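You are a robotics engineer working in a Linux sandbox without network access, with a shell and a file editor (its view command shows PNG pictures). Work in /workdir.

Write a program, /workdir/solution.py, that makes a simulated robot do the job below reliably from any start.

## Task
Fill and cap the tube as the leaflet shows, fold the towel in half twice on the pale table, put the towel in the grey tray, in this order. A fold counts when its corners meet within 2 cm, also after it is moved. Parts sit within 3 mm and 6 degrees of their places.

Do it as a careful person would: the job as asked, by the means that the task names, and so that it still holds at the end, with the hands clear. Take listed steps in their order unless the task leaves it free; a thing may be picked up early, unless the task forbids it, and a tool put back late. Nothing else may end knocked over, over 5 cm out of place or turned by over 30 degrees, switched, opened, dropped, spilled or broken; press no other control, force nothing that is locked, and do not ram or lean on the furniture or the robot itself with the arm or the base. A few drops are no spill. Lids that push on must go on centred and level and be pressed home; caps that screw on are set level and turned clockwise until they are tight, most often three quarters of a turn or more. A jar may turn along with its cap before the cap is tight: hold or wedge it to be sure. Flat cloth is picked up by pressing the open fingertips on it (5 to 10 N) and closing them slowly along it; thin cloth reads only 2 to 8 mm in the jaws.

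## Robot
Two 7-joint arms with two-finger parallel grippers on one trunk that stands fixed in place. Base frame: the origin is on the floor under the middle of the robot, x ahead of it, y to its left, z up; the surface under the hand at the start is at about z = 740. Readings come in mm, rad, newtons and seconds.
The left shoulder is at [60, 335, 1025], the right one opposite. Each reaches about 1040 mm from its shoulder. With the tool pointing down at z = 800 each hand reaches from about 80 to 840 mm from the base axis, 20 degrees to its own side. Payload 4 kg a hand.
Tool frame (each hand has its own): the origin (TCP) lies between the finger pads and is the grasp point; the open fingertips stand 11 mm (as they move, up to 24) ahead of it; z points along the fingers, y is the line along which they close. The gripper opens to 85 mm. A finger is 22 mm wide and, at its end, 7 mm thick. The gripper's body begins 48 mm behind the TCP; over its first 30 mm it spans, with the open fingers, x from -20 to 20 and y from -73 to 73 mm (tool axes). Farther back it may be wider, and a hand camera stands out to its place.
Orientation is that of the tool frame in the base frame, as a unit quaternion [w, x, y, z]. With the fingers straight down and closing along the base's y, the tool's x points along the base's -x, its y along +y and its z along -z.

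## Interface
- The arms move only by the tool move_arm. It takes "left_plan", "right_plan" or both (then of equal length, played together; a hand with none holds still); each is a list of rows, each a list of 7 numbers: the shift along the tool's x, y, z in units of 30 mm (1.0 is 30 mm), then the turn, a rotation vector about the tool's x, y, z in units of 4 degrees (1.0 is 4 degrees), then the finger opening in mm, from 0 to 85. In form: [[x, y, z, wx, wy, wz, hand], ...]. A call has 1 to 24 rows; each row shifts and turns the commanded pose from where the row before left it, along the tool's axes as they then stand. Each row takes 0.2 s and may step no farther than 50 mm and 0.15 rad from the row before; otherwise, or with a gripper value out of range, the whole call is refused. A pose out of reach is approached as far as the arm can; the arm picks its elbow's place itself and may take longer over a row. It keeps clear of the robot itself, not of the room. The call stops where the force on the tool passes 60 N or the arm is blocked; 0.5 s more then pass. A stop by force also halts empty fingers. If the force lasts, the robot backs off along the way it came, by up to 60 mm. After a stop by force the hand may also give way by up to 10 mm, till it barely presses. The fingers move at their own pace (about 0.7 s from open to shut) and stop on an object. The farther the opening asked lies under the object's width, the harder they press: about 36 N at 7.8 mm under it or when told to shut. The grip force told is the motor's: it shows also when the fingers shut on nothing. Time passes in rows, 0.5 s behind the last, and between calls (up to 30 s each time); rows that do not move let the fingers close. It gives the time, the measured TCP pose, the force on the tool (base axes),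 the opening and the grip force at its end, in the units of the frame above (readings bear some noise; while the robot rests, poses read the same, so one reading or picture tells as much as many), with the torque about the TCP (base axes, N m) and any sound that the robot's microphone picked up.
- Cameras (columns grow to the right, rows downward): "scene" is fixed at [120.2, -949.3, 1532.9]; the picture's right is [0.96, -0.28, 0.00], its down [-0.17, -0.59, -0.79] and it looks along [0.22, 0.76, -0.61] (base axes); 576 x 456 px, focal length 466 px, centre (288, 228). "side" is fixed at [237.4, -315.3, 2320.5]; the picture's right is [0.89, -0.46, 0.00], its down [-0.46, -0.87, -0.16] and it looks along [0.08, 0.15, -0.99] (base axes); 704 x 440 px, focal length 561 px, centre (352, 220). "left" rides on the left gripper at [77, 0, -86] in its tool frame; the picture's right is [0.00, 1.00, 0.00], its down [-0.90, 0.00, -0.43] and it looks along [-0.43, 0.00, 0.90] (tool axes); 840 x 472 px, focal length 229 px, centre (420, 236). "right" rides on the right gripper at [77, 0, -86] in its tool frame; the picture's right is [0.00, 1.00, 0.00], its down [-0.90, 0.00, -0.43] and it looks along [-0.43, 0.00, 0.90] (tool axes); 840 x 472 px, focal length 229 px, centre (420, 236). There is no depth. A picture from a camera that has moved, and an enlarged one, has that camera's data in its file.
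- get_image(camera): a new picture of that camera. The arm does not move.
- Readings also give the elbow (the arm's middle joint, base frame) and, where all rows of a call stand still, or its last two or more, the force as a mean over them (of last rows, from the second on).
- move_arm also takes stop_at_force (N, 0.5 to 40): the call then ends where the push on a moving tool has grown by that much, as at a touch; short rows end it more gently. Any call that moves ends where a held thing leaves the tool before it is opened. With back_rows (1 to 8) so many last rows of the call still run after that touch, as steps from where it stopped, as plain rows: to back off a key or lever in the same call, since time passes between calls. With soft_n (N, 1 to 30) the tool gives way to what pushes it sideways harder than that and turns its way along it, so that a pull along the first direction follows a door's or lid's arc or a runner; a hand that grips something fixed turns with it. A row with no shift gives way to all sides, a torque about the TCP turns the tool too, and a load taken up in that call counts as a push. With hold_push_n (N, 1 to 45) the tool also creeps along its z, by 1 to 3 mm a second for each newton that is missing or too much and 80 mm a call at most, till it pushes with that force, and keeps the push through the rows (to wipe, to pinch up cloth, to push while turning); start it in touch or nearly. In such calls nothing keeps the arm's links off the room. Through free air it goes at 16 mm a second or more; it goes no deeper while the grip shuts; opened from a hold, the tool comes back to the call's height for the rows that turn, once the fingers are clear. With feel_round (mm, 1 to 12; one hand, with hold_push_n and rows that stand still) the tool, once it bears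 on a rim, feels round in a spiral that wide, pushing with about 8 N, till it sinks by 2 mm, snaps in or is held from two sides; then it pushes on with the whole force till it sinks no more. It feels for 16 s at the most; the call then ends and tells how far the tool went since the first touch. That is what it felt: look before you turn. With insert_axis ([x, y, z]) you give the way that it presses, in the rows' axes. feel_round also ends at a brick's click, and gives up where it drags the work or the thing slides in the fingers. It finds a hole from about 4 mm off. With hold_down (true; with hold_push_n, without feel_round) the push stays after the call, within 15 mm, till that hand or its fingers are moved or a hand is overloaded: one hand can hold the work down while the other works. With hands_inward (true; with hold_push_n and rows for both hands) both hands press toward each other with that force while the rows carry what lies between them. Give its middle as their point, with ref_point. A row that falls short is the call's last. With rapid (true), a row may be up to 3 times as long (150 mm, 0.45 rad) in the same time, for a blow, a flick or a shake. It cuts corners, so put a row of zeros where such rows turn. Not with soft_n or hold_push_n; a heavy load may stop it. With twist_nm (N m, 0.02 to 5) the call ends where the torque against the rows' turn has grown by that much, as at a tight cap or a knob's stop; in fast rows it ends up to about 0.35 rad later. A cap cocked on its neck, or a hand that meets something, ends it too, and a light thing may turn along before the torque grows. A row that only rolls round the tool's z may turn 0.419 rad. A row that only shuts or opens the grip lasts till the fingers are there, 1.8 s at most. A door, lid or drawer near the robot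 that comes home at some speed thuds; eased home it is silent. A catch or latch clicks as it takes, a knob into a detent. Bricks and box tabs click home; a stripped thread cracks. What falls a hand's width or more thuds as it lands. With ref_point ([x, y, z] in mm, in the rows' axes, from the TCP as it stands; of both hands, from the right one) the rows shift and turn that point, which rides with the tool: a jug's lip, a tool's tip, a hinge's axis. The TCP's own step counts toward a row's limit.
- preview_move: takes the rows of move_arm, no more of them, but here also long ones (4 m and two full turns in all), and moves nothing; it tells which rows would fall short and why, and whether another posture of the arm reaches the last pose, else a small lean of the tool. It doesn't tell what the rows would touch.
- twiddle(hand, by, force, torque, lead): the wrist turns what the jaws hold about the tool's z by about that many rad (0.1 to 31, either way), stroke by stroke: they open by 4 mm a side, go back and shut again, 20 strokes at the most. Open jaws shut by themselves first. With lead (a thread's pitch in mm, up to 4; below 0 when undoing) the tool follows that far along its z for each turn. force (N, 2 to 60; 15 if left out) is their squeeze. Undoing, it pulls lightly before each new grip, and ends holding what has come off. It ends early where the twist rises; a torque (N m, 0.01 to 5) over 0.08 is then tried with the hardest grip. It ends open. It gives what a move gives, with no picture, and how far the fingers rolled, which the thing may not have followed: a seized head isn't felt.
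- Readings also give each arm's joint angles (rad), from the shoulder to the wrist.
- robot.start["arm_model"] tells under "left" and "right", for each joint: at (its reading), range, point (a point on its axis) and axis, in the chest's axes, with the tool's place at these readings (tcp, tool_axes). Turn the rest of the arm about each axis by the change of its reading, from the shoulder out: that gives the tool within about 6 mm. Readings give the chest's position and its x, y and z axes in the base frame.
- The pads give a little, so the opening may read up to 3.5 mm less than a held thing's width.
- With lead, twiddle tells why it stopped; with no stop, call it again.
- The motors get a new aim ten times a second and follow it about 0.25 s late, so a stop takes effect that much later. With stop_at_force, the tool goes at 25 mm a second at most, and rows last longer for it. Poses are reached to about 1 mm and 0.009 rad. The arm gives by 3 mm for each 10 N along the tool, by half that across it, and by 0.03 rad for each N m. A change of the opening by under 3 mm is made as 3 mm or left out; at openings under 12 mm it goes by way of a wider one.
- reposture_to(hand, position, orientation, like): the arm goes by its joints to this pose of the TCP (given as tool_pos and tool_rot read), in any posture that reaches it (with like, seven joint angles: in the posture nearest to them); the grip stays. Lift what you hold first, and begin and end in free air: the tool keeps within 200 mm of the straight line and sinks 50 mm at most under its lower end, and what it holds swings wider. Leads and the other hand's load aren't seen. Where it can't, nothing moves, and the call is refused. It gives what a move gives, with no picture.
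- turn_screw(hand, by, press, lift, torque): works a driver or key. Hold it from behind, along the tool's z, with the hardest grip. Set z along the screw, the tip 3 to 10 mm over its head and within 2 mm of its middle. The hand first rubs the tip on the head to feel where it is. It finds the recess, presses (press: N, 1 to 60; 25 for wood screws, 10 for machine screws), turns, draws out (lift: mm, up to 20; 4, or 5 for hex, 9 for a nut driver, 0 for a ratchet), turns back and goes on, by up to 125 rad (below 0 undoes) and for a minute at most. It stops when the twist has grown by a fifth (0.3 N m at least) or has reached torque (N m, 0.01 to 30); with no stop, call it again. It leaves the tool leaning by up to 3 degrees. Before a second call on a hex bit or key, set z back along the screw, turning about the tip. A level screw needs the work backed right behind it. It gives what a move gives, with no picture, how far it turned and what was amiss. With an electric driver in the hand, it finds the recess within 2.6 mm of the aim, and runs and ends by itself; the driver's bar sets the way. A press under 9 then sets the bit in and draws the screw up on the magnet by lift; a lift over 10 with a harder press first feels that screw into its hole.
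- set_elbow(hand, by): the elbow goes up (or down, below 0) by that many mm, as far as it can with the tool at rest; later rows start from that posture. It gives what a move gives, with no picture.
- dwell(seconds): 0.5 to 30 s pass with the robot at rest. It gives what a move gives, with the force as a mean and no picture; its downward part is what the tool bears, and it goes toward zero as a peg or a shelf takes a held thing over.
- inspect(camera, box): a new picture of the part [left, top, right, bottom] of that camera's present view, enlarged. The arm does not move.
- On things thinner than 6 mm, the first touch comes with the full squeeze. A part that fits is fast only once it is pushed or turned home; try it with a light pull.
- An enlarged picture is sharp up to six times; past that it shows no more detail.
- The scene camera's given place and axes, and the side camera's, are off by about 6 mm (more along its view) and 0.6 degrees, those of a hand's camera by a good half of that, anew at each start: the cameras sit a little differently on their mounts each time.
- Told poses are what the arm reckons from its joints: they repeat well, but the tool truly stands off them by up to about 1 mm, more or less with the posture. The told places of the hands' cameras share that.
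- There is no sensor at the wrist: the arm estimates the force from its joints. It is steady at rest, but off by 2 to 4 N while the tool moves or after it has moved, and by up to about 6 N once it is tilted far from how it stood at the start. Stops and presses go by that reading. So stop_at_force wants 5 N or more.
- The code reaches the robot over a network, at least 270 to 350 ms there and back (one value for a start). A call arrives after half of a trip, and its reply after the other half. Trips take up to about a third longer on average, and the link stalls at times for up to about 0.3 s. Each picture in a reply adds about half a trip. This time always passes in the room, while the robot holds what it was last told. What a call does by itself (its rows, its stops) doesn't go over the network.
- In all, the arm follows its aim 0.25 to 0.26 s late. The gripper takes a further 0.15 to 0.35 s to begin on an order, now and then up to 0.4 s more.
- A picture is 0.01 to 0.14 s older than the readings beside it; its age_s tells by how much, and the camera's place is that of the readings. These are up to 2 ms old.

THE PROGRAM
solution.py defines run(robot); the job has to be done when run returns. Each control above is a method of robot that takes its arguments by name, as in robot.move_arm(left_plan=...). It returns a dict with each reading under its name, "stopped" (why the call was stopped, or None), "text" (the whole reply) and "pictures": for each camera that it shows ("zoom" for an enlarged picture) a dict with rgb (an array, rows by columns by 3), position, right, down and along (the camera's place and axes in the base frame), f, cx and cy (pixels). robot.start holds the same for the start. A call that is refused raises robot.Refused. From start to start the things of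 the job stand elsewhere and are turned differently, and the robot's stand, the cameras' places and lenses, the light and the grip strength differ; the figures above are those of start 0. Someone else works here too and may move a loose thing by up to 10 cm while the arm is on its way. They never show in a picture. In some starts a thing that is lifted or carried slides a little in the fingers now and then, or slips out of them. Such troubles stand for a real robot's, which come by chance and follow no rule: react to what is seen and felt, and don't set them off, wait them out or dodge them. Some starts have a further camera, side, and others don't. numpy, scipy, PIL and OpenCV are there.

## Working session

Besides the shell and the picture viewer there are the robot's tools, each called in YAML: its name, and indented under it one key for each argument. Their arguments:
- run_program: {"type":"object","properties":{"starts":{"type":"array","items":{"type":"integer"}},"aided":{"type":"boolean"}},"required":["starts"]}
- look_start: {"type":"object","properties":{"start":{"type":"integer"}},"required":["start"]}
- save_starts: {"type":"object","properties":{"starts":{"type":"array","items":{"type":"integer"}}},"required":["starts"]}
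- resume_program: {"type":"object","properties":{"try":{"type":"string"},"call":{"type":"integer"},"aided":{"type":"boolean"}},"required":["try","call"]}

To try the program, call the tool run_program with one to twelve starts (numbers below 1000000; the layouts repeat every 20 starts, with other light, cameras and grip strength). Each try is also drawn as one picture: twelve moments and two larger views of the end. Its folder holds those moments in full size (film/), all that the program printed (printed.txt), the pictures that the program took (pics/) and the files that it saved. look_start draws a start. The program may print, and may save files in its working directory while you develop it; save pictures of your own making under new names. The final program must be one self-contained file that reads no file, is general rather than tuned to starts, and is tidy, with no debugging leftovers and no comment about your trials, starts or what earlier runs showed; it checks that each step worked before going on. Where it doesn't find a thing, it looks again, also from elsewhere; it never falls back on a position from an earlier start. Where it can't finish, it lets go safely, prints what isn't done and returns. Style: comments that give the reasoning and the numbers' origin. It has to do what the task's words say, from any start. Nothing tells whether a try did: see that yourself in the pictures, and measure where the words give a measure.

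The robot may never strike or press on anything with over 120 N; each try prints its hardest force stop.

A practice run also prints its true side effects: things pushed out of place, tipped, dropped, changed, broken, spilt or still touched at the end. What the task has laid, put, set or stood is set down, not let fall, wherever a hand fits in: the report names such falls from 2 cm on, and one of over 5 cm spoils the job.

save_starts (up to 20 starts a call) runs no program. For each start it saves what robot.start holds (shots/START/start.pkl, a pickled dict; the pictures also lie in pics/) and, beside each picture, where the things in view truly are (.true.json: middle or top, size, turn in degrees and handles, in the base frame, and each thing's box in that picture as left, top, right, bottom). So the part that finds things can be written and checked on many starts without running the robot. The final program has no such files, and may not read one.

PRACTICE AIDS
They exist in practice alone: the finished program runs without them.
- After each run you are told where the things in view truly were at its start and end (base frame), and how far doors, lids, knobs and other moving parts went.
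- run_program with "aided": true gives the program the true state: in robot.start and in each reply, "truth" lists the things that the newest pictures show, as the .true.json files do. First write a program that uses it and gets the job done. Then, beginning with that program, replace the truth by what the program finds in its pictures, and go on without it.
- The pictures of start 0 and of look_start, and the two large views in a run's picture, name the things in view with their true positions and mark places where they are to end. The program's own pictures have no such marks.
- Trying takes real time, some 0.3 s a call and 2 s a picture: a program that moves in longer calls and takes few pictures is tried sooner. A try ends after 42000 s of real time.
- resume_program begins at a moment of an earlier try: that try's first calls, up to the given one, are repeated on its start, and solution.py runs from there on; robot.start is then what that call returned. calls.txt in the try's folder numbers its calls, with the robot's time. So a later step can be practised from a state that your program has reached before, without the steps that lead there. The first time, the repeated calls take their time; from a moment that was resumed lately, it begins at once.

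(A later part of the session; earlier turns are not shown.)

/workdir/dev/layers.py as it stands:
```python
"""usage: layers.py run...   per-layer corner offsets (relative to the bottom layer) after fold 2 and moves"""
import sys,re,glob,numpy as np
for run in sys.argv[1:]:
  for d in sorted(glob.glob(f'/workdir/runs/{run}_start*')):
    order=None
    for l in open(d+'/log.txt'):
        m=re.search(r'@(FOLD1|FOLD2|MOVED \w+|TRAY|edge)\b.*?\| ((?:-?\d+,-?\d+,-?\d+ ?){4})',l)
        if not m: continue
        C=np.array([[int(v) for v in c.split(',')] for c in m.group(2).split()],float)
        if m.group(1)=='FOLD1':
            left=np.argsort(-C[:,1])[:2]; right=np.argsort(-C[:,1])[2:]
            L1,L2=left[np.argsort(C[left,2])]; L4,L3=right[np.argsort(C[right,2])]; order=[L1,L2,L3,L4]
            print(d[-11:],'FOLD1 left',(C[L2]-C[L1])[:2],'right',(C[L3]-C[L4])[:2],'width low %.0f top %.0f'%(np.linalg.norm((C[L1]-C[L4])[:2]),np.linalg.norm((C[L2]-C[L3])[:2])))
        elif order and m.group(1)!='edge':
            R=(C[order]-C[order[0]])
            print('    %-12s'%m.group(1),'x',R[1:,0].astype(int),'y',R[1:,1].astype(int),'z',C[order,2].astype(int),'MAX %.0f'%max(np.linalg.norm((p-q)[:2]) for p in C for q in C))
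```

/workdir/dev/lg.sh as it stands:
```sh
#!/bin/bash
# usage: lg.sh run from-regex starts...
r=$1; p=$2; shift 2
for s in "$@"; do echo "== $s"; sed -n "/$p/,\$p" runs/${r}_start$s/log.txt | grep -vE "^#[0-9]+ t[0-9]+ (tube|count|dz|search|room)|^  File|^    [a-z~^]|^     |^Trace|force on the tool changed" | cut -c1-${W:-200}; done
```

```bash
cd /workdir; python dev/layers.py 038 042 | grep -E "FOLD" | cut -c1-120; diff <(sed -n '/def second_fold/,/def take_packet/p' runs/038_start61/solution.py) <(sed -n '/def second_fold/,/def check_packet/p' src/g_towel.py)
```

```text
038_start64 FOLD1 left [5. 7.] right [-5. 20.] width low 278 top 265
    FOLD2        x [ 4  3 11] y [10 15 15] z [ 0  5 12 25] MAX 19
038_start66 FOLD1 left [3. 7.] right [ 5. 10.] width low 273 top 270
    FOLD2        x [2 9 5] y [ 4 24  6] z [ 0  5  9 26] MAX 26
038_start69 FOLD1 left [ 7. 10.] right [-2. 15.] width low 276 top 271
    FOLD2        x [6 0 2] y [ 9 19  6] z [ 0  3  9 26] MAX 19
038_start69 FOLD1 left [4. 4.] right [ 0. 14.] width low 277 top 267
038_start73 FOLD1 left [ 8. -7.] right [ 4. 12.] width low 276 top 257
038_start74 FOLD1 left [5. 6.] right [ 1. 15.] width low 278 top 269
    FOLD2        x [4 3 2] y [ 7  5 -2] z [ 0  6 12 23] MAX 9
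038_start76 FOLD1 left [7. 9.] right [ 1. 14.] width low 275 top 270
    FOLD2        x [ 6 -4  0] y [10 18 12] z [ 0  5 11 26] MAX 18
038_start79 FOLD1 left [6. 8.] right [ 3. 14.] width low 276 top 270
    FOLD2        x [5 5 2] y [ 8 25 14] z [ 0  5  3 21] MAX 25
038_start80 FOLD1 left [8. 5.] right [16. 14.] width low 274 top 265
    FOLD2        x [ 5 17  4] y [ 6 20 16] z [ 1  7 10 22] MAX 26
038_start80 FOLD1 left [2. 1.] right [19. 12.] width low 275 top 264
    FOLD2        x [ 4 22  4] y [ 0 27 13] z [ 4  9  4 18] MAX 35
038_start82 FOLD1 left [8. 8.] right [-2. 21.] width low 276 top 263
    FOLD2        x [ 9 -2  1] y [ 9 14  8] z [ 0  5 10 27] MAX 14
038_start88 FOLD1 left [1. 1.] right [ 0. 11.] width low 277 top 267
    FOLD2        x [ 1  0 -1] y [ 3 17  0] z [ 0  5  7 21] MAX 17
042_start61 FOLD1 left [-2. -4.] right [-1. 14.] width low 279 top 261
    FOLD2        x [0 1 1] y [-2 13 -3] z [ 0  6  9 22] MAX 16
042_start63 FOLD1 left [ 2. -6.] right [ 6. 28.] width low 273 top 239
042_start63 FOLD1 left [ 3. -7.] right [ 9. 17.] width low 274 top 250
042_start65 FOLD1 left [ 6. -1.] right [3. 8.] width low 274 top 265
    FOLD2        x [3 8 2] y [-1 15 -4] z [ 0  6 13 26] MAX 20
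042_start67 FOLD1 left [ -4. -13.] right [12. 19.] width low 279 top 247
042_start71 FOLD1 left [ 6. 10.] right [-4. 22.] width low 273 top 262
    FOLD2        x [ 6 -7 -2] y [12  5  6] z [ 0  8 12 22] MAX 15
042_start72 FOLD1 left [ 4. -1.] right [ 1. 12.] width low 275 top 262
    FOLD2        x [2 5 5] y [-1 14 -7] z [ 0  6  7 18] MAX 21
042_start72 FOLD1 left [ 1. -7.] right [ 6. 15.] width low 278 top 256
042_start73 FOLD1 left [ 4. -5.] right [ 1. 10.] width low 276 top 261
    FOLD2        x [ 2  1 -1] y [ -4   8 -11] z [ 0  6 10 27] MAX 19
042_start75 FOLD1 left [ 1. -6.] right [ 0. 11.] width low 277 top 260
    FOLD2        x [0 0 0] y [-5 11 -7] z [ 1  6  9 22] MAX 18
042_start77 FOLD1 left [  6. -10.] right [ 1. 15.] width low 279 top 254
    FOLD2        x [5 6 6] y [-7  9 -5] z [ 0  7 12 25] MAX 16
042_start78 FOLD1 left [1. 5.] right [-2. 15.] width low 278 top 268
    FOLD2        x [0 1 3] y [ 7 12  2] z [ 0  6 13 25] MAX 12
042_start80 FOLD1 left [ 5. -6.] right [8. 9.] width low 277 top 262
    FOLD2        x [ 3 10  2] y [-6 13 -2] z [ 0  6  6 21] MAX 20
0a1,33
>     def second_fold(self):
>         """Takes both ends of the right edge over to the left one."""
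>         opening, bite, inset = 58, 48, INSET + 3
>         free, half = SHORT - bite + 3, SHORT / 2 - 11  # the bend takes up 22 mm
> 
>         def poses(edge, back, height, lean=0):
>             ahead, span = unit(edge[1] - edge[0]), length(held[1] - held[0]) - 2 * inset - 3
>             return [tips_at(edge[0] + along * ahead - back * left_of(ahead), height, heading(ahead) + turned, lean * left_of(ahead))
>                     for along, turned in ((inset, 0), (inset + span, -180))]
> 
>         for _ in range(3):
>             corners = self.folded(self.overlook(CLOTH + 2, 30), (225, 281))
>             held, lying = corners[[2, 3]], corners[[1, 0]]  # near, far
>             # The lean puts one finger on the table and the other on two layers.
>             self.reach_over(dict(zip(HANDS, poses(held, opening / 2 - bite, 0, 6))), opening)
>             held = self.edge_seen(held, 1)
>             if held is not None and self.pinch(dict(zip(HANDS, poses(held, opening / 2 - bite, 0, 6))), opening, 2, 8, least=3.6):
>                 break
>             self.put_back(HANDS)
>         else:
>             raise Amiss("both layers of the edge could not be taken")
>         self.both([poses(held, -48, 45), poses(held, half - free + 5, free - half + 3)], 15)
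>         # When they are let go, the outer layer springs 37 mm ahead and the inner one 46. The way
>         # ends with a slight pull, which draws the outer layer tight round the inner one.
>         for way in (((half + 5, free - half), (98, 70)), ((71, 42), (41, 32))):
>             seen = self.edge_seen(lying, -1)
>             lying = lying if seen is None else seen
>             self.both([poses(lying, *point) for point in way], 15)
>         note('@down')
>         self.let_go(HANDS, 70)
>         note('@FOLD2')
> 
>     def check_packet(self, outline, lowest):sed: can't read runs/038_start61/solution.py: No such file or directory
```

```bash
cd /workdir; sed -n '/def second_fold/,/def take_packet/p' runs/038_start64/solution.py | head -50; grep -n "raise_elbow" src/*.py
```

```text
    def second_fold(self):
        """Takes both ends of the right edge over to the left one."""
        corners = self.folded(self.overlook(CLOTH + 2, 30), (225, 281), 450)
        held, lying = corners[[2, 3]], corners[[1, 0]]  # near, far
        opening, bite, inset = 58, 48, INSET + 3
        free, half = SHORT - bite + 3, SHORT / 2 - 13  # the bend takes up 26 mm

        def poses(edge, back, height, lean=0):
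            ahead, span = unit(edge[1] - edge[0]), length(held[1] - held[0]) - 2 * inset - 3
            return [tips_at(edge[0] + along * ahead - back * left_of(ahead), height, heading(ahead) + turned, lean * left_of(ahead))
                    for along, turned in ((inset, 0), (inset + span, -180))]

        # The lean puts one finger on the table and the other on two layers.
        self.reach_over(dict(zip(HANDS, poses(held, opening / 2 - bite, 0, 6))), opening)
        held = self.edge_seen(held, 1)
        if not self.pinch(dict(zip(HANDS, poses(held, opening / 2 - bite, 0, 6))), opening, 2, 8, least=3.6):
            raise Amiss("both layers of the edge could not be taken")
        self.both([poses(held, -48, 45), poses(held, half - free + 5, free - half + 3)], 15)
        # The edge springs 39 mm ahead when it is let go. The way ends with a slight pull, which
        # draws the outer layer tight round the inner one.
        for way in (((half + 5, free - half), (98, 70)), ((66, 42), (36, 32))):
            lying = self.edge_seen(lying, -1)
            self.both([poses(lying, *point) for point in way], 15)
        note('@down')
        self.let_go(HANDS, 70)
        note('@FOLD2')

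    def put_in_tray(self):
        """Takes all four layers by the end with the corners, which keeps those together, and lays
        the packet along the tray toward the robot."""
        opening, bite, aside = 84, 66, 15
        for _ in range(3):
            corners = self.folded(self.overlook(CLOTH + 3 * LAYER, 180), PACKET, 700)
            end, other = corners[[1, 2]].mean(axis=0), corners[[0, 3]].mean(axis=0)
            inward, size = unit(other - end), length(other - end)
            # The lean keeps the outer finger on the table, where it gets under the lowest layer.
            grip = tips_at(end + (bite - opening / 2) * inward + aside * left_of(inward), 0, heading(inward) - 90, 13 * inward)
            self.reach_over({"right": grip}, opening)
            seen = Outline(self.arms.look("right"), CLOTH + 2 * LAYER, end).corner_at(corners[1], inward, -left_of(inward))
            note('@seen', seen)
            if seen is not None and length(seen - corners[1]) < 15:
                break
        if not self.pinch({"right": grip}, opening, 4, 10, least=9):
            raise Amiss("all layers of the folded towel could not be taken")
        free = size - bite + 10

        def pose(along, height, lean=0):  # along the tray from where the lower end is to lie
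            ahead = self.tray.axes[0]
            return tips_at(self.tray.centre + (size / 2 - 5 - along) * ahead + aside * left_of(ahead), height + 4, heading(ahead) - 90, lean * ahead)

src/d_arms.py:111:    def raise_elbow(self, hand):
src/e_tube.py:28:        self.arms.raise_elbow("left")
src/e_tube.py:166:            self.arms.raise_elbow("left")
src/g_towel.py:55:        self.arms.raise_elbow(hand)
src/g_towel.py:136:            self.arms.raise_elbow("left")
```

```bash
cd /workdir; for r in 038 042 043; do for d in runs/${r}_start*; do grep -B9 "@FOLD2" $d/log.txt | grep -E "@pinched|@lifted|@down|@FOLD2" | sed "s/^/${d:5} /" | cut -c1-190; done; done | tail -100
```

```text
038_start80 #151 t360 @down | 319,65,12 332,36,56 318,33,31 313,60,1 | l 332,35,30 w6.4/19 r 517,34,29 w7.2/24
038_start80 #153 t364 @FOLD2 | 318,66,7 330,80,10 317,76,22 313,60,1 MAX 26
038_start80 #277 t654 @pinched left right | 322,61,11 333,-179,34 318,-177,4 319,61,6 | l 334,-178,3 w5.6/29 r 519,-172,3 w9.2/28
038_start80 #278 t655 @lifted left right | 327,60,11 331,-176,63 317,-175,32 323,59,6 | l 333,-176,31 w5.6/28 r 518,-173,32 w7.6/23
038_start80 #285 t664 @down | 327,60,11 340,31,61 325,29,31 323,60,6 | l 341,31,30 w5.6/29 r 525,27,29 w7.2/23
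038_start80 #287 t668 @FOLD2 | 326,60,9 344,87,4 326,73,18 322,60,4 MAX 35
038_start82 #138 t350 @pinched left right | 309,3,7 309,-244,24 308,-247,3 300,-6,0 | l 324,-247,4 w7.2/34 r 508,-242,3 w10.7/42
038_start82 #139 t351 @lifted left right | 312,-6,7 308,-243,53 307,-245,32 303,-15,0 | l 324,-246,33 w6.4/30 r 506,-243,33 w9.3/35
038_start82 #146 t361 @down | 313,-1,6 305,-37,50 303,-41,29 304,-10,0 | l 320,-40,29 w6.4/30 r 502,-49,29 w8.7/34
038_start82 #148 t365 @FOLD2 | 313,-1,5 302,4,10 305,-2,27 304,-10,0 MAX 14
038_start88 #97 t237 @pinched left right | 302,61,5 318,-179,38 317,-179,5 301,59,0 | l 336,-178,5 w6.5/26 r 518,-168,3 w10.5/40
038_start88 #98 t238 @lifted left right | 311,60,5 317,-177,64 316,-177,31 310,58,0 | l 335,-176,31 w6.5/25 r 517,-170,33 w8.4/32
038_start88 #105 t248 @down | 312,65,5 312,21,62 311,18,29 311,62,0 | l 330,21,29 w6.5/26 r 511,22,29 w8.4/32
038_start88 #107 t251 @FOLD2 | 312,65,5 311,79,7 310,62,21 311,62,0 MAX 17
042_start61 #118 t264 @pinched left right | 303,9,9 312,-229,35 312,-228,3 303,11,0 | l 327,-228,3 w6.5/22 r 516,-223,3 w11.6/33
042_start61 #119 t265 @lifted left right | 308,7,8 311,-227,65 311,-226,34 308,9,0 | l 326,-226,33 w6.5/22 r 515,-224,34 w10.5/28
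042_start61 #126 t274 @down | 309,12,9 310,-32,60 310,-35,29 309,13,0 | l 326,-32,29 w6.5/22 r 513,-31,29 w10.5/28
042_start61 #128 t278 @FOLD2 | 309,11,6 310,26,9 310,10,22 309,13,0 MAX 16
042_start65 #116 t272 @pinched left right | 329,-209,35 329,29,15 323,30,0 325,-207,5 | l 339,-205,2 w10.2/22 r 527,-200,3 w9.3/23
042_start65 #117 t273 @lifted left right | 328,-207,63 333,24,14 327,25,0 324,-205,33 | l 338,-205,31 w7.7/14 r 526,-203,31 w9.3/22
042_start65 #124 t283 @down | 332,-15,62 328,23,13 322,24,0 329,-16,32 | l 342,-14,29 w7.7/15 r 530,-20,29 w9.3/23
042_start65 #126 t287 @FOLD2 | 331,39,13 326,23,6 323,24,0 325,20,26 MAX 20
042_start71 #203 t499 @pinched left right | 319,27,0 309,-210,5 303,-206,21 327,38,13 | l 327,-210,3 w8.2/39 r 511,-212,1 w12.9/42
042_start71 #204 t500 @lifted left right | 316,18,0 307,-208,33 302,-206,49 323,28,13 | l 326,-209,31 w6.2/32 r 510,-214,30 w12.1/41
042_start71 #211 t509 @down | 315,17,1 314,-20,31 309,-17,47 322,28,13 | l 332,-17,29 w6.2/32 r 517,-11,29 w12.1/42
042_start71 #213 t513 @FOLD2 | 315,17,0 313,23,22 308,22,12 321,29,8 MAX 15
042_start72 #104 t233 @pinched left right | 317,0,14 333,-239,38 338,-240,31 313,1,0 | l 342,-238,4 w5.1/28 r 531,-230,1 w14.3/24
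042_start72 #105 t234 @lifted left right | 317,0,14 332,-238,64 337,-239,57 314,1,0 | l 340,-237,30 w5.1/29 r 530,-233,30 w13.6/22
042_start72 #112 t244 @down | 318,2,13 325,-35,63 329,-38,57 314,3,0 | l 333,-36,29 w5.1/28 r 521,-32,29 w13.6/22
042_start72 #114 t247 @FOLD2 | 316,2,6 319,17,7 319,-4,18 314,3,0 MAX 21
042_start73 #142 t340 @pinched left right | 318,-148,35 337,84,15 332,89,0 318,-147,3 | l 335,-147,3 w8.6/24 r 520,-154,2 w13.0/29
042_start73 #143 t343 @lifted left right | 318,-147,64 344,80,15 340,85,0 317,-145,31 | l 335,-147,31 w7.2/19 r 519,-157,31 w8.6/29
042_start73 #150 t353 @down | 337,41,63 341,83,13 337,87,0 336,39,30 | l 354,40,29 w7.2/19 r 538,33,30 w8.6/29
042_start73 #152 t357 @FOLD2 | 338,95,10 339,83,6 337,87,0 336,76,27 MAX 19
042_start75 #100 t230 @pinched left right | 305,-33,13 317,-267,38 316,-265,4 303,-27,4 | l 328,-265,4 w5.9/35 r 517,-259,2 w11.9/32
042_start75 #101 t232 @lifted left right | 310,-33,13 316,-264,66 315,-262,32 309,-28,4 | l 327,-263,32 w5.9/36 r 516,-260,33 w10.6/25
042_start75 #108 t241 @down | 312,-27,14 313,-70,63 311,-72,29 311,-22,4 | l 324,-70,29 w5.9/36 r 514,-65,29 w10.6/25
042_start75 #110 t245 @FOLD2 | 311,-27,6 311,-11,9 311,-29,22 311,-22,1 MAX 18
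042_start77 #178 t437 @pinched left right | 326,-162,34 328,65,12 322,74,0 327,-163,4 | l 343,-163,2 w7.0/36 r 529,-159,3 w11.1/34
042_start77 #179 t439 @lifted left right | 325,-161,62 334,57,12 327,66,0 325,-161,32 | l 342,-162,30 w6.3/32 r 527,-161,32 w8.5/39
042_start77 #186 t449 @down | 331,23,61 331,57,13 324,65,0 331,21,31 | l 348,22,29 w6.3/32 r 534,28,29 w8.5/39
042_start77 #188 t453 @FOLD2 | 330,74,12 329,58,7 324,65,0 330,60,25 MAX 16
042_start78 #134 t310 @pinched left right | 312,-243,30 312,-1,15 311,-7,0 313,-244,2 | l 329,-244,1 w7.6/28 r 515,-240,1 w11.2/29
042_start78 #135 t312 @lifted left right | 312,-242,58 314,-4,15 312,-9,0 313,-242,30 | l 328,-243,29 w6.4/23 r 514,-243,30 w8.4/32
042_start78 #142 t322 @down | 313,-42,57 310,-2,13 309,-8,0 314,-45,30 | l 330,-42,29 w6.4/23 r 515,-44,29 w8.4/31
042_start78 #144 t326 @FOLD2 | 310,4,13 309,-1,6 309,-8,0 312,-6,25 MAX 12
042_start80 #118 t273 @pinched left right | 304,40,14 309,-194,36 302,-194,3 298,46,0 | l 319,-194,3 w8.0/24 r 506,-190,4 w10.8/28
042_start80 #119 t275 @lifted left right | 314,37,14 308,-193,64 301,-192,32 309,44,0 | l 318,-193,31 w6.8/21 r 505,-193,32 w8.4/22
042_start80 #126 t284 @down | 314,36,13 319,-2,63 312,-5,30 309,42,0 | l 328,-2,30 w6.8/20 r 515,-2,29 w8.4/22
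042_start80 #128 t288 @FOLD2 | 312,36,6 319,55,6 311,40,21 309,42,0 MAX 20
043_start100 #274 t484 @pinched left right | 325,-205,36 316,33,11 313,29,0 332,-204,5 | l 342,-204,4 w7.6/41 r 529,-196,2 w10.4/38
043_start100 #275 t486 @lifted left right | 324,-204,65 318,27,11 315,23,0 330,-202,34 | l 341,-202,33 w6.4/36 r 528,-198,30 w8.4/30
043_start100 #282 t495 @down | 320,-15,61 315,28,9 313,24,0 327,-17,30 | l 337,-14,29 w6.4/36 r 523,-1,29 w8.4/29
043_start100 #284 t498 @FOLD2 | 315,40,12 314,28,5 313,24,0 319,19,26 MAX 21
043_start102 #256 t453 @pinched left right | 324,15,10 329,-232,32 329,-230,11 319,5,1 | l 340,-231,3 w6.4/26 r 527,-228,1 w13.6/31
043_start102 #257 t454 @lifted left right | 323,10,10 329,-230,61 329,-229,40 318,0,1 | l 340,-230,32 w5.6/23 r 526,-230,32 w12.8/30
043_start102 #264 t464 @down | 323,10,10 327,-36,59 327,-37,38 318,0,1 | l 338,-36,29 w5.6/24 r 524,-24,30 w12.8/30
043_start102 #266 t468 @FOLD2 | 322,10,4 320,18,9 317,-1,18 318,0,0 MAX 19
043_start104 #249 t435 @pinched left right | 317,-236,36 307,7,9 301,2,0 314,-236,3 | l 332,-236,4 w6.8/22 r 518,-223,2 w11.5/31
043_start104 #250 t436 @lifted left right | 315,-235,61 314,5,9 307,1,0 313,-235,29 | l 330,-235,30 w6.5/22 r 517,-225,31 w7.9/35
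043_start104 #257 t446 @down | 312,-38,60 311,12,8 305,7,0 309,-41,28 | l 326,-39,29 w6.8/21 r 513,-34,30 w7.9/35
043_start104 #259 t450 @FOLD2 | 310,17,12 311,12,5 305,8,0 306,-1,24 MAX 18
043_start106 #252 t451 @pinched left right | 327,-248,39 336,-7,11 334,-13,2 337,-246,6 | l 346,-247,6 w6.8/22 r 528,-252,5 w8.4/22
043_start106 #253 t453 @lifted left right | 324,-245,64 336,-7,11 334,-13,2 334,-243,31 | l 344,-245,30 w6.4/23 r 528,-253,30 w8.0/22
043_start106 #260 t463 @down | 330,-50,64 334,-2,10 332,-8,2 340,-51,31 | l 350,-50,30 w6.4/22 r 534,-48,29 w8.0/22
043_start106 #262 t466 @FOLD2 | 330,5,15 334,-2,6 332,-8,1 338,-11,26 MAX 18
043_start108 #419 t820 @down | 313,75,0 320,26,27 313,28,60 316,81,11 | l 333,29,29 w6.9/14 r 516,36,30 w11.3/16
043_start108 #421 t823 @FOLD2 | 312,75,0 317,68,22 311,83,11 315,81,5 MAX 16
043_start109 #343 t698 @pinched left right | 319,-201,38 316,37,11 315,37,0 322,-199,5 | l 335,-200,6 w7.0/15 r 522,-198,5 w12.5/22
043_start109 #344 t699 @lifted left right | 318,-199,63 316,37,11 315,37,0 320,-197,30 | l 333,-198,31 w6.6/14 r 521,-199,31 w12.5/22
043_start109 #351 t710 @down | 316,-3,62 315,40,6 315,40,0 319,-5,28 | l 332,-2,30 w6.6/14 r 519,6,29 w12.5/22
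043_start109 #353 t714 @FOLD2 | 317,54,10 314,40,6 315,40,0 317,31,28 MAX 23
043_start114 #269 t472 @pinched left right | 266,39,11 267,-208,34 264,-208,3 262,30,0 | l 280,-208,3 w5.9/38 r 469,-207,1 w12.4/35
043_start114 #270 t473 @lifted left right | 266,37,11 267,-207,63 264,-206,32 262,30,0 | l 280,-207,32 w5.9/39 r 469,-208,34 w12.1/33
043_start114 #277 t483 @down | 267,46,12 267,-6,61 265,-9,31 263,39,0 | l 281,-7,30 w5.9/38 r 469,-4,30 w12.4/34
043_start114 #279 t487 @FOLD2 | 266,46,5 266,50,11 264,33,22 263,39,0 MAX 17
043_start115 #281 t510 @pinched left right | 326,-31,1 339,-268,6 330,-268,33 329,-22,6 | l 349,-268,3 w7.6/29 r 530,-264,2 w8.4/39
043_start115 #282 t512 @lifted left right | 329,-33,1 338,-266,35 329,-267,63 332,-24,6 | l 348,-266,32 w6.7/26 r 528,-264,33 w6.7/31
043_start115 #289 t522 @down | 326,-32,1 337,-73,33 328,-71,62 328,-23,7 | l 347,-70,29 w6.7/26 r 528,-65,30 w6.7/31
043_start115 #291 t525 @FOLD2 | 326,-32,0 332,-33,18 324,-20,10 328,-22,4 MAX 15
043_start116 #381 t779 @pinched left right | 330,-280,5 323,-44,0 324,-37,7 332,-280,38 | l 345,-279,4 w7.2/13 r 531,-275,4 w14.4/19
043_start116 #382 t781 @lifted left right | 328,-278,32 323,-44,0 324,-37,7 331,-279,65 | l 344,-278,31 w7.2/13 r 530,-275,31 w14.0/19
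043_start116 #389 t790 @down | 325,-77,31 325,-35,0 326,-28,7 328,-74,64 | l 341,-74,29 w7.2/14 r 526,-73,30 w14.4/20
043_start116 #391 t794 @FOLD2 | 326,-37,22 325,-35,0 326,-28,5 326,-19,11 MAX 18
043_start117 #305 t570 @pinched left right | 305,79,11 318,-160,40 319,-160,6 301,76,0 | l 335,-160,5 w7.2/13 r 517,-152,5 w8.5/10
043_start117 #306 t571 @lifted left right | 306,79,11 316,-159,67 317,-159,33 301,76,0 | l 333,-159,33 w7.2/13 r 515,-154,31 w8.5/11
043_start117 #313 t581 @down | 304,87,11 304,38,63 306,35,30 300,84,0 | l 322,38,29 w7.2/13 r 502,52,29 w8.5/10
043_start117 #315 t584 @FOLD2 | 304,87,5 298,92,9 302,74,23 300,84,0 MAX 18
043_start117 #427 t832 @pinched left right | 322,-145,37 327,92,11 325,90,0 329,-143,1 | l 341,-144,6 w6.8/14 r 520,-151,5 w8.5/19
043_start117 #428 t834 @lifted left right | 319,-141,62 327,92,11 325,90,0 325,-139,26 | l 338,-141,31 w6.8/15 r 519,-153,30 w8.1/18
043_start117 #435 t845 @down | 324,50,62 326,104,10 324,101,0 330,48,26 | l 343,50,30 w6.8/14 r 523,52,29 w7.2/16
043_start117 #437 t850 @FOLD2 | 321,105,15 326,104,5 324,101,0 327,87,27 MAX 19
043_start118 #240 t437 @pinched left right | 316,-240,33 313,3,7 311,-3,0 318,-238,2 | l 336,-238,1 w7.2/25 r 520,-231,1 w13.6/29
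043_start118 #241 t438 @lifted left right | 315,-237,62 313,3,7 311,-3,0 318,-235,31 | l 336,-235,31 w6.8/24 r 519,-232,32 w12.4/27
043_start118 #248 t448 @down | 313,-42,62 312,8,5 310,2,0 316,-43,31 | l 333,-40,29 w6.8/24 r 516,-31,29 w12.8/27
043_start118 #250 t451 @FOLD2 | 309,12,18 311,9,4 310,2,0 312,-3,26 MAX 15
043_start119 #232 t383 @pinched left right | 318,-221,32 321,21,10 318,14,0 318,-221,2 | l 335,-221,2 w7.2/27 r 522,-216,2 w11.6/35
043_start119 #233 t385 @lifted left right | 317,-220,61 331,19,10 327,12,0 317,-220,30 | l 334,-220,30 w6.8/24 r 520,-219,30 w8.0/35
043_start119 #240 t394 @down | 329,-28,59 327,19,8 324,11,0 329,-30,30 | l 346,-28,29 w6.8/24 r 532,-27,29 w8.0/35
043_start119 #242 t399 @FOLD2 | 327,23,11 327,19,4 324,11,0 327,7,27 MAX 16
```

```bash
cd /workdir; cat > dev/fold2tab.py <<'E'
import sys,re,glob,numpy as np
rows=[]
for run in sys.argv[1:]:
  for d in sorted(glob.glob(f'/workdir/runs/{run}_start*')):
    order=None; st={}; edges=[]
    for l in open(d+'/log.txt'):
        m=re.search(r'@(FOLD1|FOLD2|edge|lifted|down|pinched)\b(.*?)\| ((?:-?\d+,-?\d+,-?\d+ ?){4})(.*)',l)
        if not m: continue
        C=np.array([[int(v) for v in c.split(',')] for c in m.group(3).split()],float); k=m.group(1)
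        if k=='FOLD1':
            left=np.argsort(-C[:,1])[:2]; right=np.argsort(-C[:,1])[2:]
            L1,L2=left[np.argsort(C[left,2])]; L4,L3=right[np.argsort(C[right,2])]; order=[L1,L2,L3,L4]; st={}; edges=[]
        if order is None: continue
        C=C[order]; st[k]=C
        if k=='edge': edges.append(C)
        h=re.search(r'l (-?\d+),(-?\d+),(-?\d+) w([\d.]+)/(\d+) r (-?\d+),(-?\d+),(-?\d+) w([\d.]+)',m.group(4))
        if h: st[k+'h']=np.array([float(v) for v in h.groups()])
        if k=='FOLD2' and 'downh' in st and len(edges)>=3:
            F=st['FOLD1']; D=st['down']; H=st['downh']
            r=F[2,1]-F[3,1]; l0=F[1,1]-F[0,1]
            row=[r,l0,edges[-2][0,1]-st['lifted'][0,1],edges[-1][0,1]-edges[-2][0,1],D[0,1]-edges[-1][0,1],H[1]-D[0,1],D[2,2]-H[2],D[3,2]-H[2],H[3],H[8],*(C[1:,1]-C[0,1]),C[2,1]-H[1],C[3,1]-H[1],C[2,1]-C[3,1],r+C[2,1]-C[3,1],C[3,2],max(np.linalg.norm((p-q)[:2]) for p in C for q in C)]
            rows.append(row); print('%-13s'%d[14:],' '.join('%5.0f'%v for v in row)); order=None
print(' '*13,' '.join('%5s'%s for s in 'r l sl0 sl1 sl2 T-L1 L3z L4z wl wr L2 L3 L4 L3-T L4-T L3-L4 sum L4z MAX'.split()))
np.save('/tmp/f2.npy',rows)
E
python dev/fold2tab.py 036 037 038 042 043
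```

```text
037_start74      14     7     0     0     2   -52    30     1     6    10     8     5   -11    57    41    16    30    23    19
037_start75      14    10     0     0     5   -42    27    -1     7    13     9    12    -4    54    38    16    30    23    17
037_start77      17     8     0     0     2   -37    27     1     7    11     9    10     0    47    37    10    27    23    11
037_start78      16     9     0     0     2   -41    29     0     7    12     9    11    -2    52    39    13    29    23    13
037_start80      11     5     0     0     1   -41   -17     0     4    13     4   -49    -7    -8    34   -42   -31    12   126
037_start81      18     7     0     0     3   -42    29     1     6    11     6    14    -3    56    39    17    35    22    18
037_start82      14     5     0     0     2   -51    32     0     6    10     5     6   -11    57    40    17    31    23    17
038_start64      20     7     0    -3     0   -20    15    -1     7     8    10    15    15    34    34     0    20    25    19
038_start66      10     7     0     0     2   -31    32    -2     7    10     4    24     6    55    37    18    28    26    26
038_start69      15    10     1     0     5   -29    26     0     7    13     9    19     6    47    34    13    28    26    19
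038_start74      15     6     0     0     2   -37    25    -1     6    12     7     5    -2    42    35     7    22    23     9
038_start76      14     9     0     0     0   -22    25     0     6    12    10    18    12    40    34     6    20    26    18
038_start79      14     8     0     0     2   -24    32     1     7    13     8    25    14    48    37    11    25    21    25
038_start80      14     5     0     0     1   -25    26     1     6     7     6    20    16    45    41     4    18    22    26
038_start80      12     1     0     0     1   -29    31     1     6     7     0    27    13    56    42    14    26    18    35
038_start82      21     8     0     2     3   -30    21     0     6     9     9    14     8    44    38     6    27    27    14
038_start88      11     1     0     0     4   -41    33     0     6     8     3    17     0    58    41    17    28    21    17
042_start61      14    -4     0     0     4   -45    31     0     6    10    -2    13    -3    58    42    16    30    22    16
042_start65       8    -1     0     0    -1   -38    33     3     8     9    -1    15    -4    53    34    19    27    26    20
042_start71      22    10     0     0    -1   -34    18     2     6    12    12     5     6    39    40    -1    21    22    15
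042_start72      12    -1     0     0     2   -39    34    28     5    14    -1    14    -7    53    32    21    33    18    21
042_start73      10    -5     0    -1     3   -47    34     1     7     9    -4     8   -11    55    36    19    29    27    19
042_start75      11    -6     1     0     5   -48    34     0     6    11    -5    11    -7    59    41    18    29    22    18
042_start77      15   -10     0    -1     0   -43    32     2     6     8    -7     9    -5    52    38    14    29    25    16
042_start78      15     5     0     0     1   -34    28     1     6     8     7    12     2    46    36    10    25    25    12
042_start80       9    -6     0    -2     0   -44    33     0     7     8    -6    13    -2    57    42    15    24    21    20
043_start100     10     7     0     0     1   -38    32     1     6     8     4    16    -5    54    33    21    31    26    21
043_start102     16     9     0     0     0   -36    30     9     6    13    10    18    -1    54    35    19    35    18    19
043_start104     11     6     0     0     6   -46    31    -1     7     8     4     9    -9    56    38    18    29    24    18
043_start106     15     7     0     0     5   -42    34     1     6     8     6    13    -3    55    39    16    31    26    18
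043_start108     14     7     0    -1     9   -46    31    -2     7    11     6     8    -7    54    39    15    29    22    16
043_start109      6     3     0     0     3   -42    32    -2     7    12     0    14    -9    56    33    23    29    28    23
043_start114     15     9     0     0     9   -46    31     1     6    12     7    11    -6    57    40    17    32    22    17
043_start115     12     9     0     0     1   -38    33     4     7     7    10    12    -1    50    37    13    25    18    15
043_start116     14     8     0     0     9   -39    35     2     7    14     7    16    -2    55    37    18    32    22    18
043_start117      9     4     0     0     8   -46    34     1     7     8     3     8   -10    54    36    18    27    23    18
043_start117     15     8     0     0    11   -51    32    -4     7     7     3     4   -14    55    37    18    33    27    19
043_start118     11     9     0     0     5   -42    33     2     7    13     7    10    -5    52    37    15    26    26    15
043_start119     14     9     0    -2     1   -39    30     1     7     8     8    12    -4    51    35    16    30    27    16
                  r     l   sl0   sl1   sl2  T-L1   L3z   L4z    wl    wr    L2    L3    L4  L3-T  L4-T L3-L4   sum   L4z   MAX
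```

```bash
cd /workdir
python dev/tailstats.py 043 | tail -40; W=190 dev/lg.sh 043 lane 108 | grep -vE "out of reach|stops so far" | head -120
```

```text
43_start114 
    t276 #186 P[c3 24 w8.4] |e228 (-220 z255 f249/45 N160/12) L4.0 T353.9 sheet+ 
    t359 #220 HEM 3.1 4.3 L4.3 FOLDING FOLD1 TRAY t547 AMISS:forced | 269,-423,10 273 
    t574 #316 DBL P[c2 37 w0.0] P[c2 23 w4.3] |e206 (-114 z230 f192/17) L4.0 T401.3 sheet- |e200 (-72 z232 f205/23) L4.7 T358.9 sheet- |e211 (-154 z231 N213/17 f206/6) L4.3 T356.7 sheet+ 
    t808 #404 HEM 4.3 4.3 FOLDING FOLD1 AMISS:stopped in row 15 (left  
    t879 #436 DBL P[c1 31 w3.1] |e254 (-206 z226 f271/58 f271/25 N231/0) L4.0 T385.5 sheet+
43_start115 
    t241 #168 P[c3 13 w4.8] |e266 (-250 z272 D271/16) |e251 (-208 z273 N177/8) |e292 (-290 z273 N137/34 D300/18) 
    t332 #201 P[c1 18 w3.9] |e249 (-70 z276 N237/3) L3.9 T405.0 sheet+ 
    t410 #234 HEM 3.9 2.8 P[c2 19 w3.9] FOLDING FOLD1 TRAY t585 AMISS:forced | 276,-403,4 280, 
    t611 #328 DBL P[c1 29 w8.1] P[c1 28 w9.2] P[c1 103 w3.6] |e199 (-206 z201) |e226 (-164 z206 f181/20 f223/14) L4.5 T381.1 sheet- |e226 (-246 z200 D232/28 D232/58 N128/6) 
    t786 #398 P[c3 24 w4.5] |e222 (-70 z262 N208/2 f226/32) L3.9 T377.6 sheet+ 
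    t864 #430 HEM 3.9 2.8 P[c0 18 w3.9] FOLDING FOLD1 AMISS:the corners lie 25 mm ap 
    t952 #472 DBL
43_start116 
    t240 #178 P[c3 19 w6.0] |e272 (-250 z271 f255/15 D276/23) L4.4 T448.7 |e282 (-208 z270 f286/45 f286/32 N216/2) L5.2 |e280 (-290 z271 f229/7 N286/41 N286/52) L4.8 T449.2 |e315 (-160 z273 D310/0) |e296 (-70 z267 f290/17 D304/12) |e300 (-250 z274 D263/11) L4.8 T450.6 
    t562 #292 P[c0 25 w4.8] |e210 (-70 z279 N214/14) L3.2 T392.1 sheet+ 
    t658 #330 HEM 4.4 4.8 FOLDING FOLD1 TRAY t861
43_start117 
    t241 #171 P[c3 15 w4.4] |e290 (-250 z266 f307/51 f307/35 N155/47) |e310 (-208 z267 f322/44 f322/40) |e256 (-290 z269 f188/7 N262/35 N262/49) L5.2 T449.4 |e304 (-160 z268 f324/40 f324/40 N193/12) L4.4 T392.2 sheet+ 
    t415 #236 HEM 4.4 2.9 P[c1 13 w3.2] P[c1 22 w4.8] FOLDING FOLD1 AMISS:the corners lie 20 mm ap 
    t606 #326 DBL P[c2 23 w4.4] |e234 (-116 z232 D240/39 D240/49 f191/4) |e218 (-73 z230 N214/13) L4.8 T393.2 sheet+ 
    t710 #371 HEM 0.0 4.8 L4.4 FOLDING FOLD1 AMISS:the corners lie 21 mm ap 
    t871 #448 DBL P[c3 24 w6.4] P[c3 22 w4.4] AMISS:a pose was out of reach  AMISS:a pose was out of reach  AMISS:a pose was out of reach  AMISS:a pose was out of reach  AMISS:a pose was out of reach  AMISS:a pose was out of reach  AMISS:a pose was out of reach  AMISS:a pose was out of reach  AMISS:a pose was out of reach  AMISS:a pose was out of reach  AMISS:a pose was out of reach  AMISS:a pose was out of reach  AMISS:a pose was out of reach  AMISS:a pose was out of reach  AMISS:a pose was out of reach  AMISS:a pose was out of reach  AMISS:a pose was out of reach  AMISS:a pose was out of reach  AMISS:a pose was out of reach  AMISS:a pose was out of reach 
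43_start118 
    t232 #161 P[c3 25 w4.8] |e289 (-250 z266 N194/31 f291/39 f291/48) |e270 (-208 z265 N243/9 f275/25) L4.4 T415.1 sheet+ 
    t350 #202 HEM 4.8 4.0 FOLDING FOLD1 TRAY t512 AMISS:forced | 262,-414,18 259 
    t539 #287 DBL P[c3 23 w4.0] |e222 (-114 z227 f219/13) L4.0 T446.2 |e245 (-72 z222 N226/0) L4.4 T391.9 sheet+ 
    t669 #338 HEM 4.4 3.2 P[c0 12 w4.4] FOLDING FOLD1 AMISS:the corners lie 19 mm ap 
    t757 #380 DBL P[c0 47 w0.0] P[c0 31 w4.4] |e59 
    t821 #406 DBL P[c2 100 w0.0] P[c2 98 w4.4] |e96 
    t882 #433 DBL P[c3 51 w3.6] |e200 (-202 z180 f202/33 f202/51) |e209 (-160 z181 f213/24) L4.8 T377.0
43_start119 
    t220 #160 P[c3 16 w4.4] |e292 (-250 z273 N221/3 f296/36 f296/57) L4.4 T386.3 sheet+ 
    t298 #193 HEM 4.4 4.8 FOLDING FOLD1 TRAY t459 AMISS:the corners lie 19 mm ap 
    t483 #278 DBL P[c3 35 w5.2] |e224 (-110 z245 D239/25 f221/12) L4.0 T421.5 sheet- |e212 (-68 z234 f163/20) |e250 (-150 z226 N237/9 f274/33) L4.4 T380.6 sheet+ 
    t639 #340 HEM 4.4 2.8 P[c0 13 w4.4] FOLDING FOLD1 AMISS:a pose was out of reach  
    t748 #389 DBL P[c1 44 w0.0] P[c1 36 w4.4] |e245 (-116 z218 f265/52 f265/38 N197/7) L4.0 T359.4 sheet+ 
    t844 #430 HEM 4.0 4.0 FOLDING FOLD1 AMISS:a pose was out of reach  
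    t935 #470 DBL P[c1 45 w0.0] P[c1 32 w6.4]
== 108
#228 t326 lane 555 99.7 [ 677. -110.] [ 1.  -0.2]
   #229 head pan, tilt: [-0.12, 1.0]
#231 t330 @heap False None <322,-74 a129 r57/59> <344,-111 a92 r67/57 C> <462,-145 a135 r101/92> <551,-141 a48 r79/110> <466,95 a93 r102/91 C> <384,65 a162 r8/8> <350,42 a103 r72/8> | 334,-2
   #232 head pan, tilt: [-0.12, 1.0]
#233 t334 tip <554,-140 a48 r8/114> 70
   #234 head pan, tilt: [-0.12, 1.0]
   #235 head pan, tilt: [-0.12, 1.0]
   #236 head pan, tilt: [-0.12, 1.0]
   #237 head pan, tilt: [-0.12, 1.0]
   #238 head pan, tilt: [-0.12, 1.0]
   #239 head pan, tilt: [-0.12, 1.0]
#239 t362 @pinched right | 334,-24,0 400,33,1 399,67,3 541,-132,28 | r 532,-129,-2 w3.2/20
   #240 head pan, tilt: [-0.12, 1.0]
   #241 head pan, tilt: [-0.12, 1.0]
   #242 head pan, tilt: [-0.12, 1.0]
   #244 head pan, tilt: [-0.12, 1.0]
   #245 head pan, tilt: [-0.12, 1.0]
#246 t382 tailend [425.4 -81.1] 248.3
#246 t382 @tail -250.2 <327,-147 a92 r145/119 C> d198 a12 e0 | 326,-145,0 422,-127,4 397,-273,45 404,-325,283
   #247 head pan, tilt: [-0.12, 1.0]
   #248 head pan, tilt: [-0.12, 1.0]
#249 t387 @corner left <327,-143 a93 r166/127 C> | 325,-143,0 422,-127,5 402,-291,25 403,-386,238
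   #250 head pan, tilt: [-0.12, 1.0]
   #251 head pan, tilt: [-0.12, 1.0]
   #252 head pan, tilt: [-0.12, 1.0]
   #253 head pan, tilt: [-0.12, 1.0]
   #254 head pan, tilt: [-0.12, 1.0]
   #255 head pan, tilt: [-0.12, 1.0]
#255 t412 @pinched left | 339,-136,0 421,-127,3 400,-294,24 403,-386,238 | l 347,-148,1 w4.8/21
   #256 head pan, tilt: [-0.12, 1.0]
   #257 head pan, tilt: [-0.12, 1.0]
#257 t417 @lifted left right | 403,75,337 408,93,105 342,-342,129 406,-266,368 | l 405,59,338 w4.4/21 r 405,-270,337 w2.8/21
#258 t420 @taut 376.0 [-2.0, 2.7, -1.2] | 403,73,336 392,69,100 305,-358,132 407,-315,368
   #259 head pan, tilt: [-0.12, 1.0]
#260 t425 @hanging | 604,76,267 592,76,32 505,-350,65 607,-299,300 | l 605,60,268 w4.4/20 r 605,-303,269 w2.8/20
   #261 head pan, tilt: [-0.12, 1.0]
#262 t428 @sheet 1 [580.   59.7] <574,78 a93 r159/176 C> | 408,75,106 575,77,0 450,-313,2 410,-296,138
   #263 head pan, tilt: [-0.12, 1.0]
   #264 head pan, tilt: [-0.12, 1.0]
   #265 head pan, tilt: [-0.12, 1.0]
   #266 head pan, tilt: [-0.12, 1.0]
   #267 head pan, tilt: [-0.12, 1.0]
   #268 head pan, tilt: [-0.12, 1.0]
   #269 head pan, tilt: [-0.12, 1.0]
   #270 head pan, tilt: [-0.12, 1.0]
#271 t449 @heap False [405.  159.7] <291,-260 a157 r8/361> <301,-390 a72 r187/75 C> <469,-393 a113 r183/121> <565,77 a92 r286/318 C> <290,78 a89 r365/293 C> | 290,77,0 565,78,0 450,-314,1 27
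   #272 head pan, tilt: [-0.12, 1.0]
   #273 head pan, tilt: [-0.12, 1.0]
   #274 head pan, tilt: [-0.12, 1.0]
#275 t460 @corner left <291,78 a90 r477/180 C> | 290,77,0 565,78,0 450,-314,1 277,-340,30
#276 t460 @corner right <564,77 a93 r291/270 C> | 290,77,0 565,78,0 450,-314,1 277,-340,30
   #277 head pan, tilt: [-0.12, 1.0]
   #278 head pan, tilt: [-0.12, 1.0]
   #279 head pan, tilt: [-0.12, 1.0]
   #280 head pan, tilt: [-0.12, 1.0]
   #281 head pan, tilt: [-0.12, 1.0]
   #282 head pan, tilt: [-0.12, 1.0]
   #283 head pan, tilt: [-0.12, 1.0]
   #284 head pan, tilt: [-0.12, 1.0]
   #285 head pan, tilt: [-0.12, 1.0]
#285 t500 @pinched left right | 290,66,-1 563,66,0 468,-312,0 280,-341,30 | l 307,65,1 w6.0/5 r 550,64,3 w4.8/19
   #286 head pan, tilt: [-0.12, 1.0]
   #287 head pan, tilt: [-0.12, 1.0]
   #288 head pan, tilt: [-0.12, 1.0]
   #289 head pan, tilt: [-0.12, 1.0]
   #290 head pan, tilt: [-0.12, 1.0]
   #291 head pan, tilt: [-0.12, 1.0]
#292 t515 @heap False [405.  159.7] <311,-362 a83 r136/102 C> <494,-381 a96 r236/126 C> <563,104 a91 r295/351 C> <289,106 a91 r394/289 C> <282,-263 a137 r8/401> | 289,105,0 560,106,0 472,-31
   #293 head pan, tilt: [-0.12, 1.0]
#294 t519 tip <294,105 a96 r118/124 C> 70
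   #295 head pan, tilt: [-0.12, 1.0]
   #296 head pan, tilt: [-0.12, 1.0]
   #297 head pan, tilt: [-0.12, 1.0]
   #298 head pan, tilt: [-0.12, 1.0]
   #299 head pan, tilt: [-0.12, 1.0]
   #300 head pan, tilt: [-0.12, 1.0]
#300 t538 @pinched right | 293,105,29 542,109,0 474,-311,0 266,-327,0 | r 311,87,1 w5.3/20
   #301 head pan, tilt: [-0.12, 1.0]
   #302 head pan, tilt: [-0.12, 1.0]
   #304 head pan, tilt: [-0.12, 1.0]
   #305 head pan, tilt: [-0.12, 1.0]
#306 t554 tailend [ 520.2 -110. ] 219.9
#306 t554 @tail -70.0 <525,-110 a89 r135/140 C> d250 a57 e0 <525,-110 a89 r135/140 C> d250 a31 e1 <347,-150 a102 r82/104 C> d189 a7 e0 | 397,-307,281 492,-301,46 436,-164,1 527,-109,1
   #307 head pan, tilt: [-0.12, 1.0]
   #308 head pan, tilt: [-0.12, 1.0]
#309 t559 @corner left <350,-144 a95 r88/112 C> | 397,-367,236 493,-309,30 437,-163,0 534,-124,1
   #310 head pan, tilt: [-0.12, 1.0]
   #311 head pan, tilt: [-0.12, 1.0]
   #312 head pan, tilt: [-0.12, 1.0]
   #313 head pan, tilt: [-0.12, 1.0]
   #314 head pan, tilt: [-0.12, 1.0]
   #315 head pan, tilt: [-0.12, 1.0]
#315 t577 @pinched left | 398,-367,236 492,-310,30 418,-168,0 522,-127,1 | l 368,-158,4 w6.0/20
   #316 head pan, tilt: [-0.12, 1.0]
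   #317 head pan, tilt: [-0.12, 1.0]
   #318 head pan, tilt: [-0.12, 1.0]
   #319 head pan, tilt: [-0.12, 1.0]
   #320 head pan, tilt: [-0.12, 1.0]
   #321 head pan, tilt: [-0.12, 1.0]
   #323 head pan, tilt: [-0.12, 1.0]
   #324 head pan, tilt: [-0.12, 1.0]
#325 t601 tailend [379.2 -93.1] 236.4
#325 t601 @tail -27.7 <515,-256 a106 r77/427 C> d131 a26 e1 <376,-92 a90 r369/69 C> d239 a20 e0 | 386,-320,281 386,-257,51 429,-159,0 374,-91,0
   #326 head pan, tilt: [-0.12, 1.0]
   #327 head pan, tilt: [-0.12, 1.0]
#328 t608 @corner left <364,-103 a95 r166/75 C> | 386,-380,236 385,-273,39 429,-160,0 363,-101,0
   #329 head pan, tilt: [-0.12, 1.0]
   #330 head pan, tilt: [-0.12, 1.0]
   #331 head pan, tilt: [-0.12, 1.0]
   #332 head pan, tilt: [-0.12, 1.0]
   #333 head pan, tilt: [-0.12, 1.0]
   #334 head pan, tilt: [-0.12, 1.0]
#334 t628 @pinched left | 386,-380,236 384,-272,39 427,-159,0 378,-105,0 | l 377,-120,1 w4.8/21
   #335 head pan, tilt: [-0.12, 1.0]
   #336 head pan, tilt: [-0.12, 1.0]
#336 t633 @lifted left right | 414,-250,366 466,-316,122 410,89,98 405,76,336 | l 406,61,337 w4.4/20 r 405,-269,336 w4.8/21
#337 t636 @taut 380.7 [-0.9, 2.7, -1.5] | 414,-305,367 430,-379,116 423,66,95 404,73,335
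   #338 head pan, tilt: [-0.12, 1.0]
#339 t642 @hanging | 614,-287,298 632,-364,48 620,79,28 604,76,267 | l 605,61,268 w4.4/20 r 605,-306,269 w4.8/20
```

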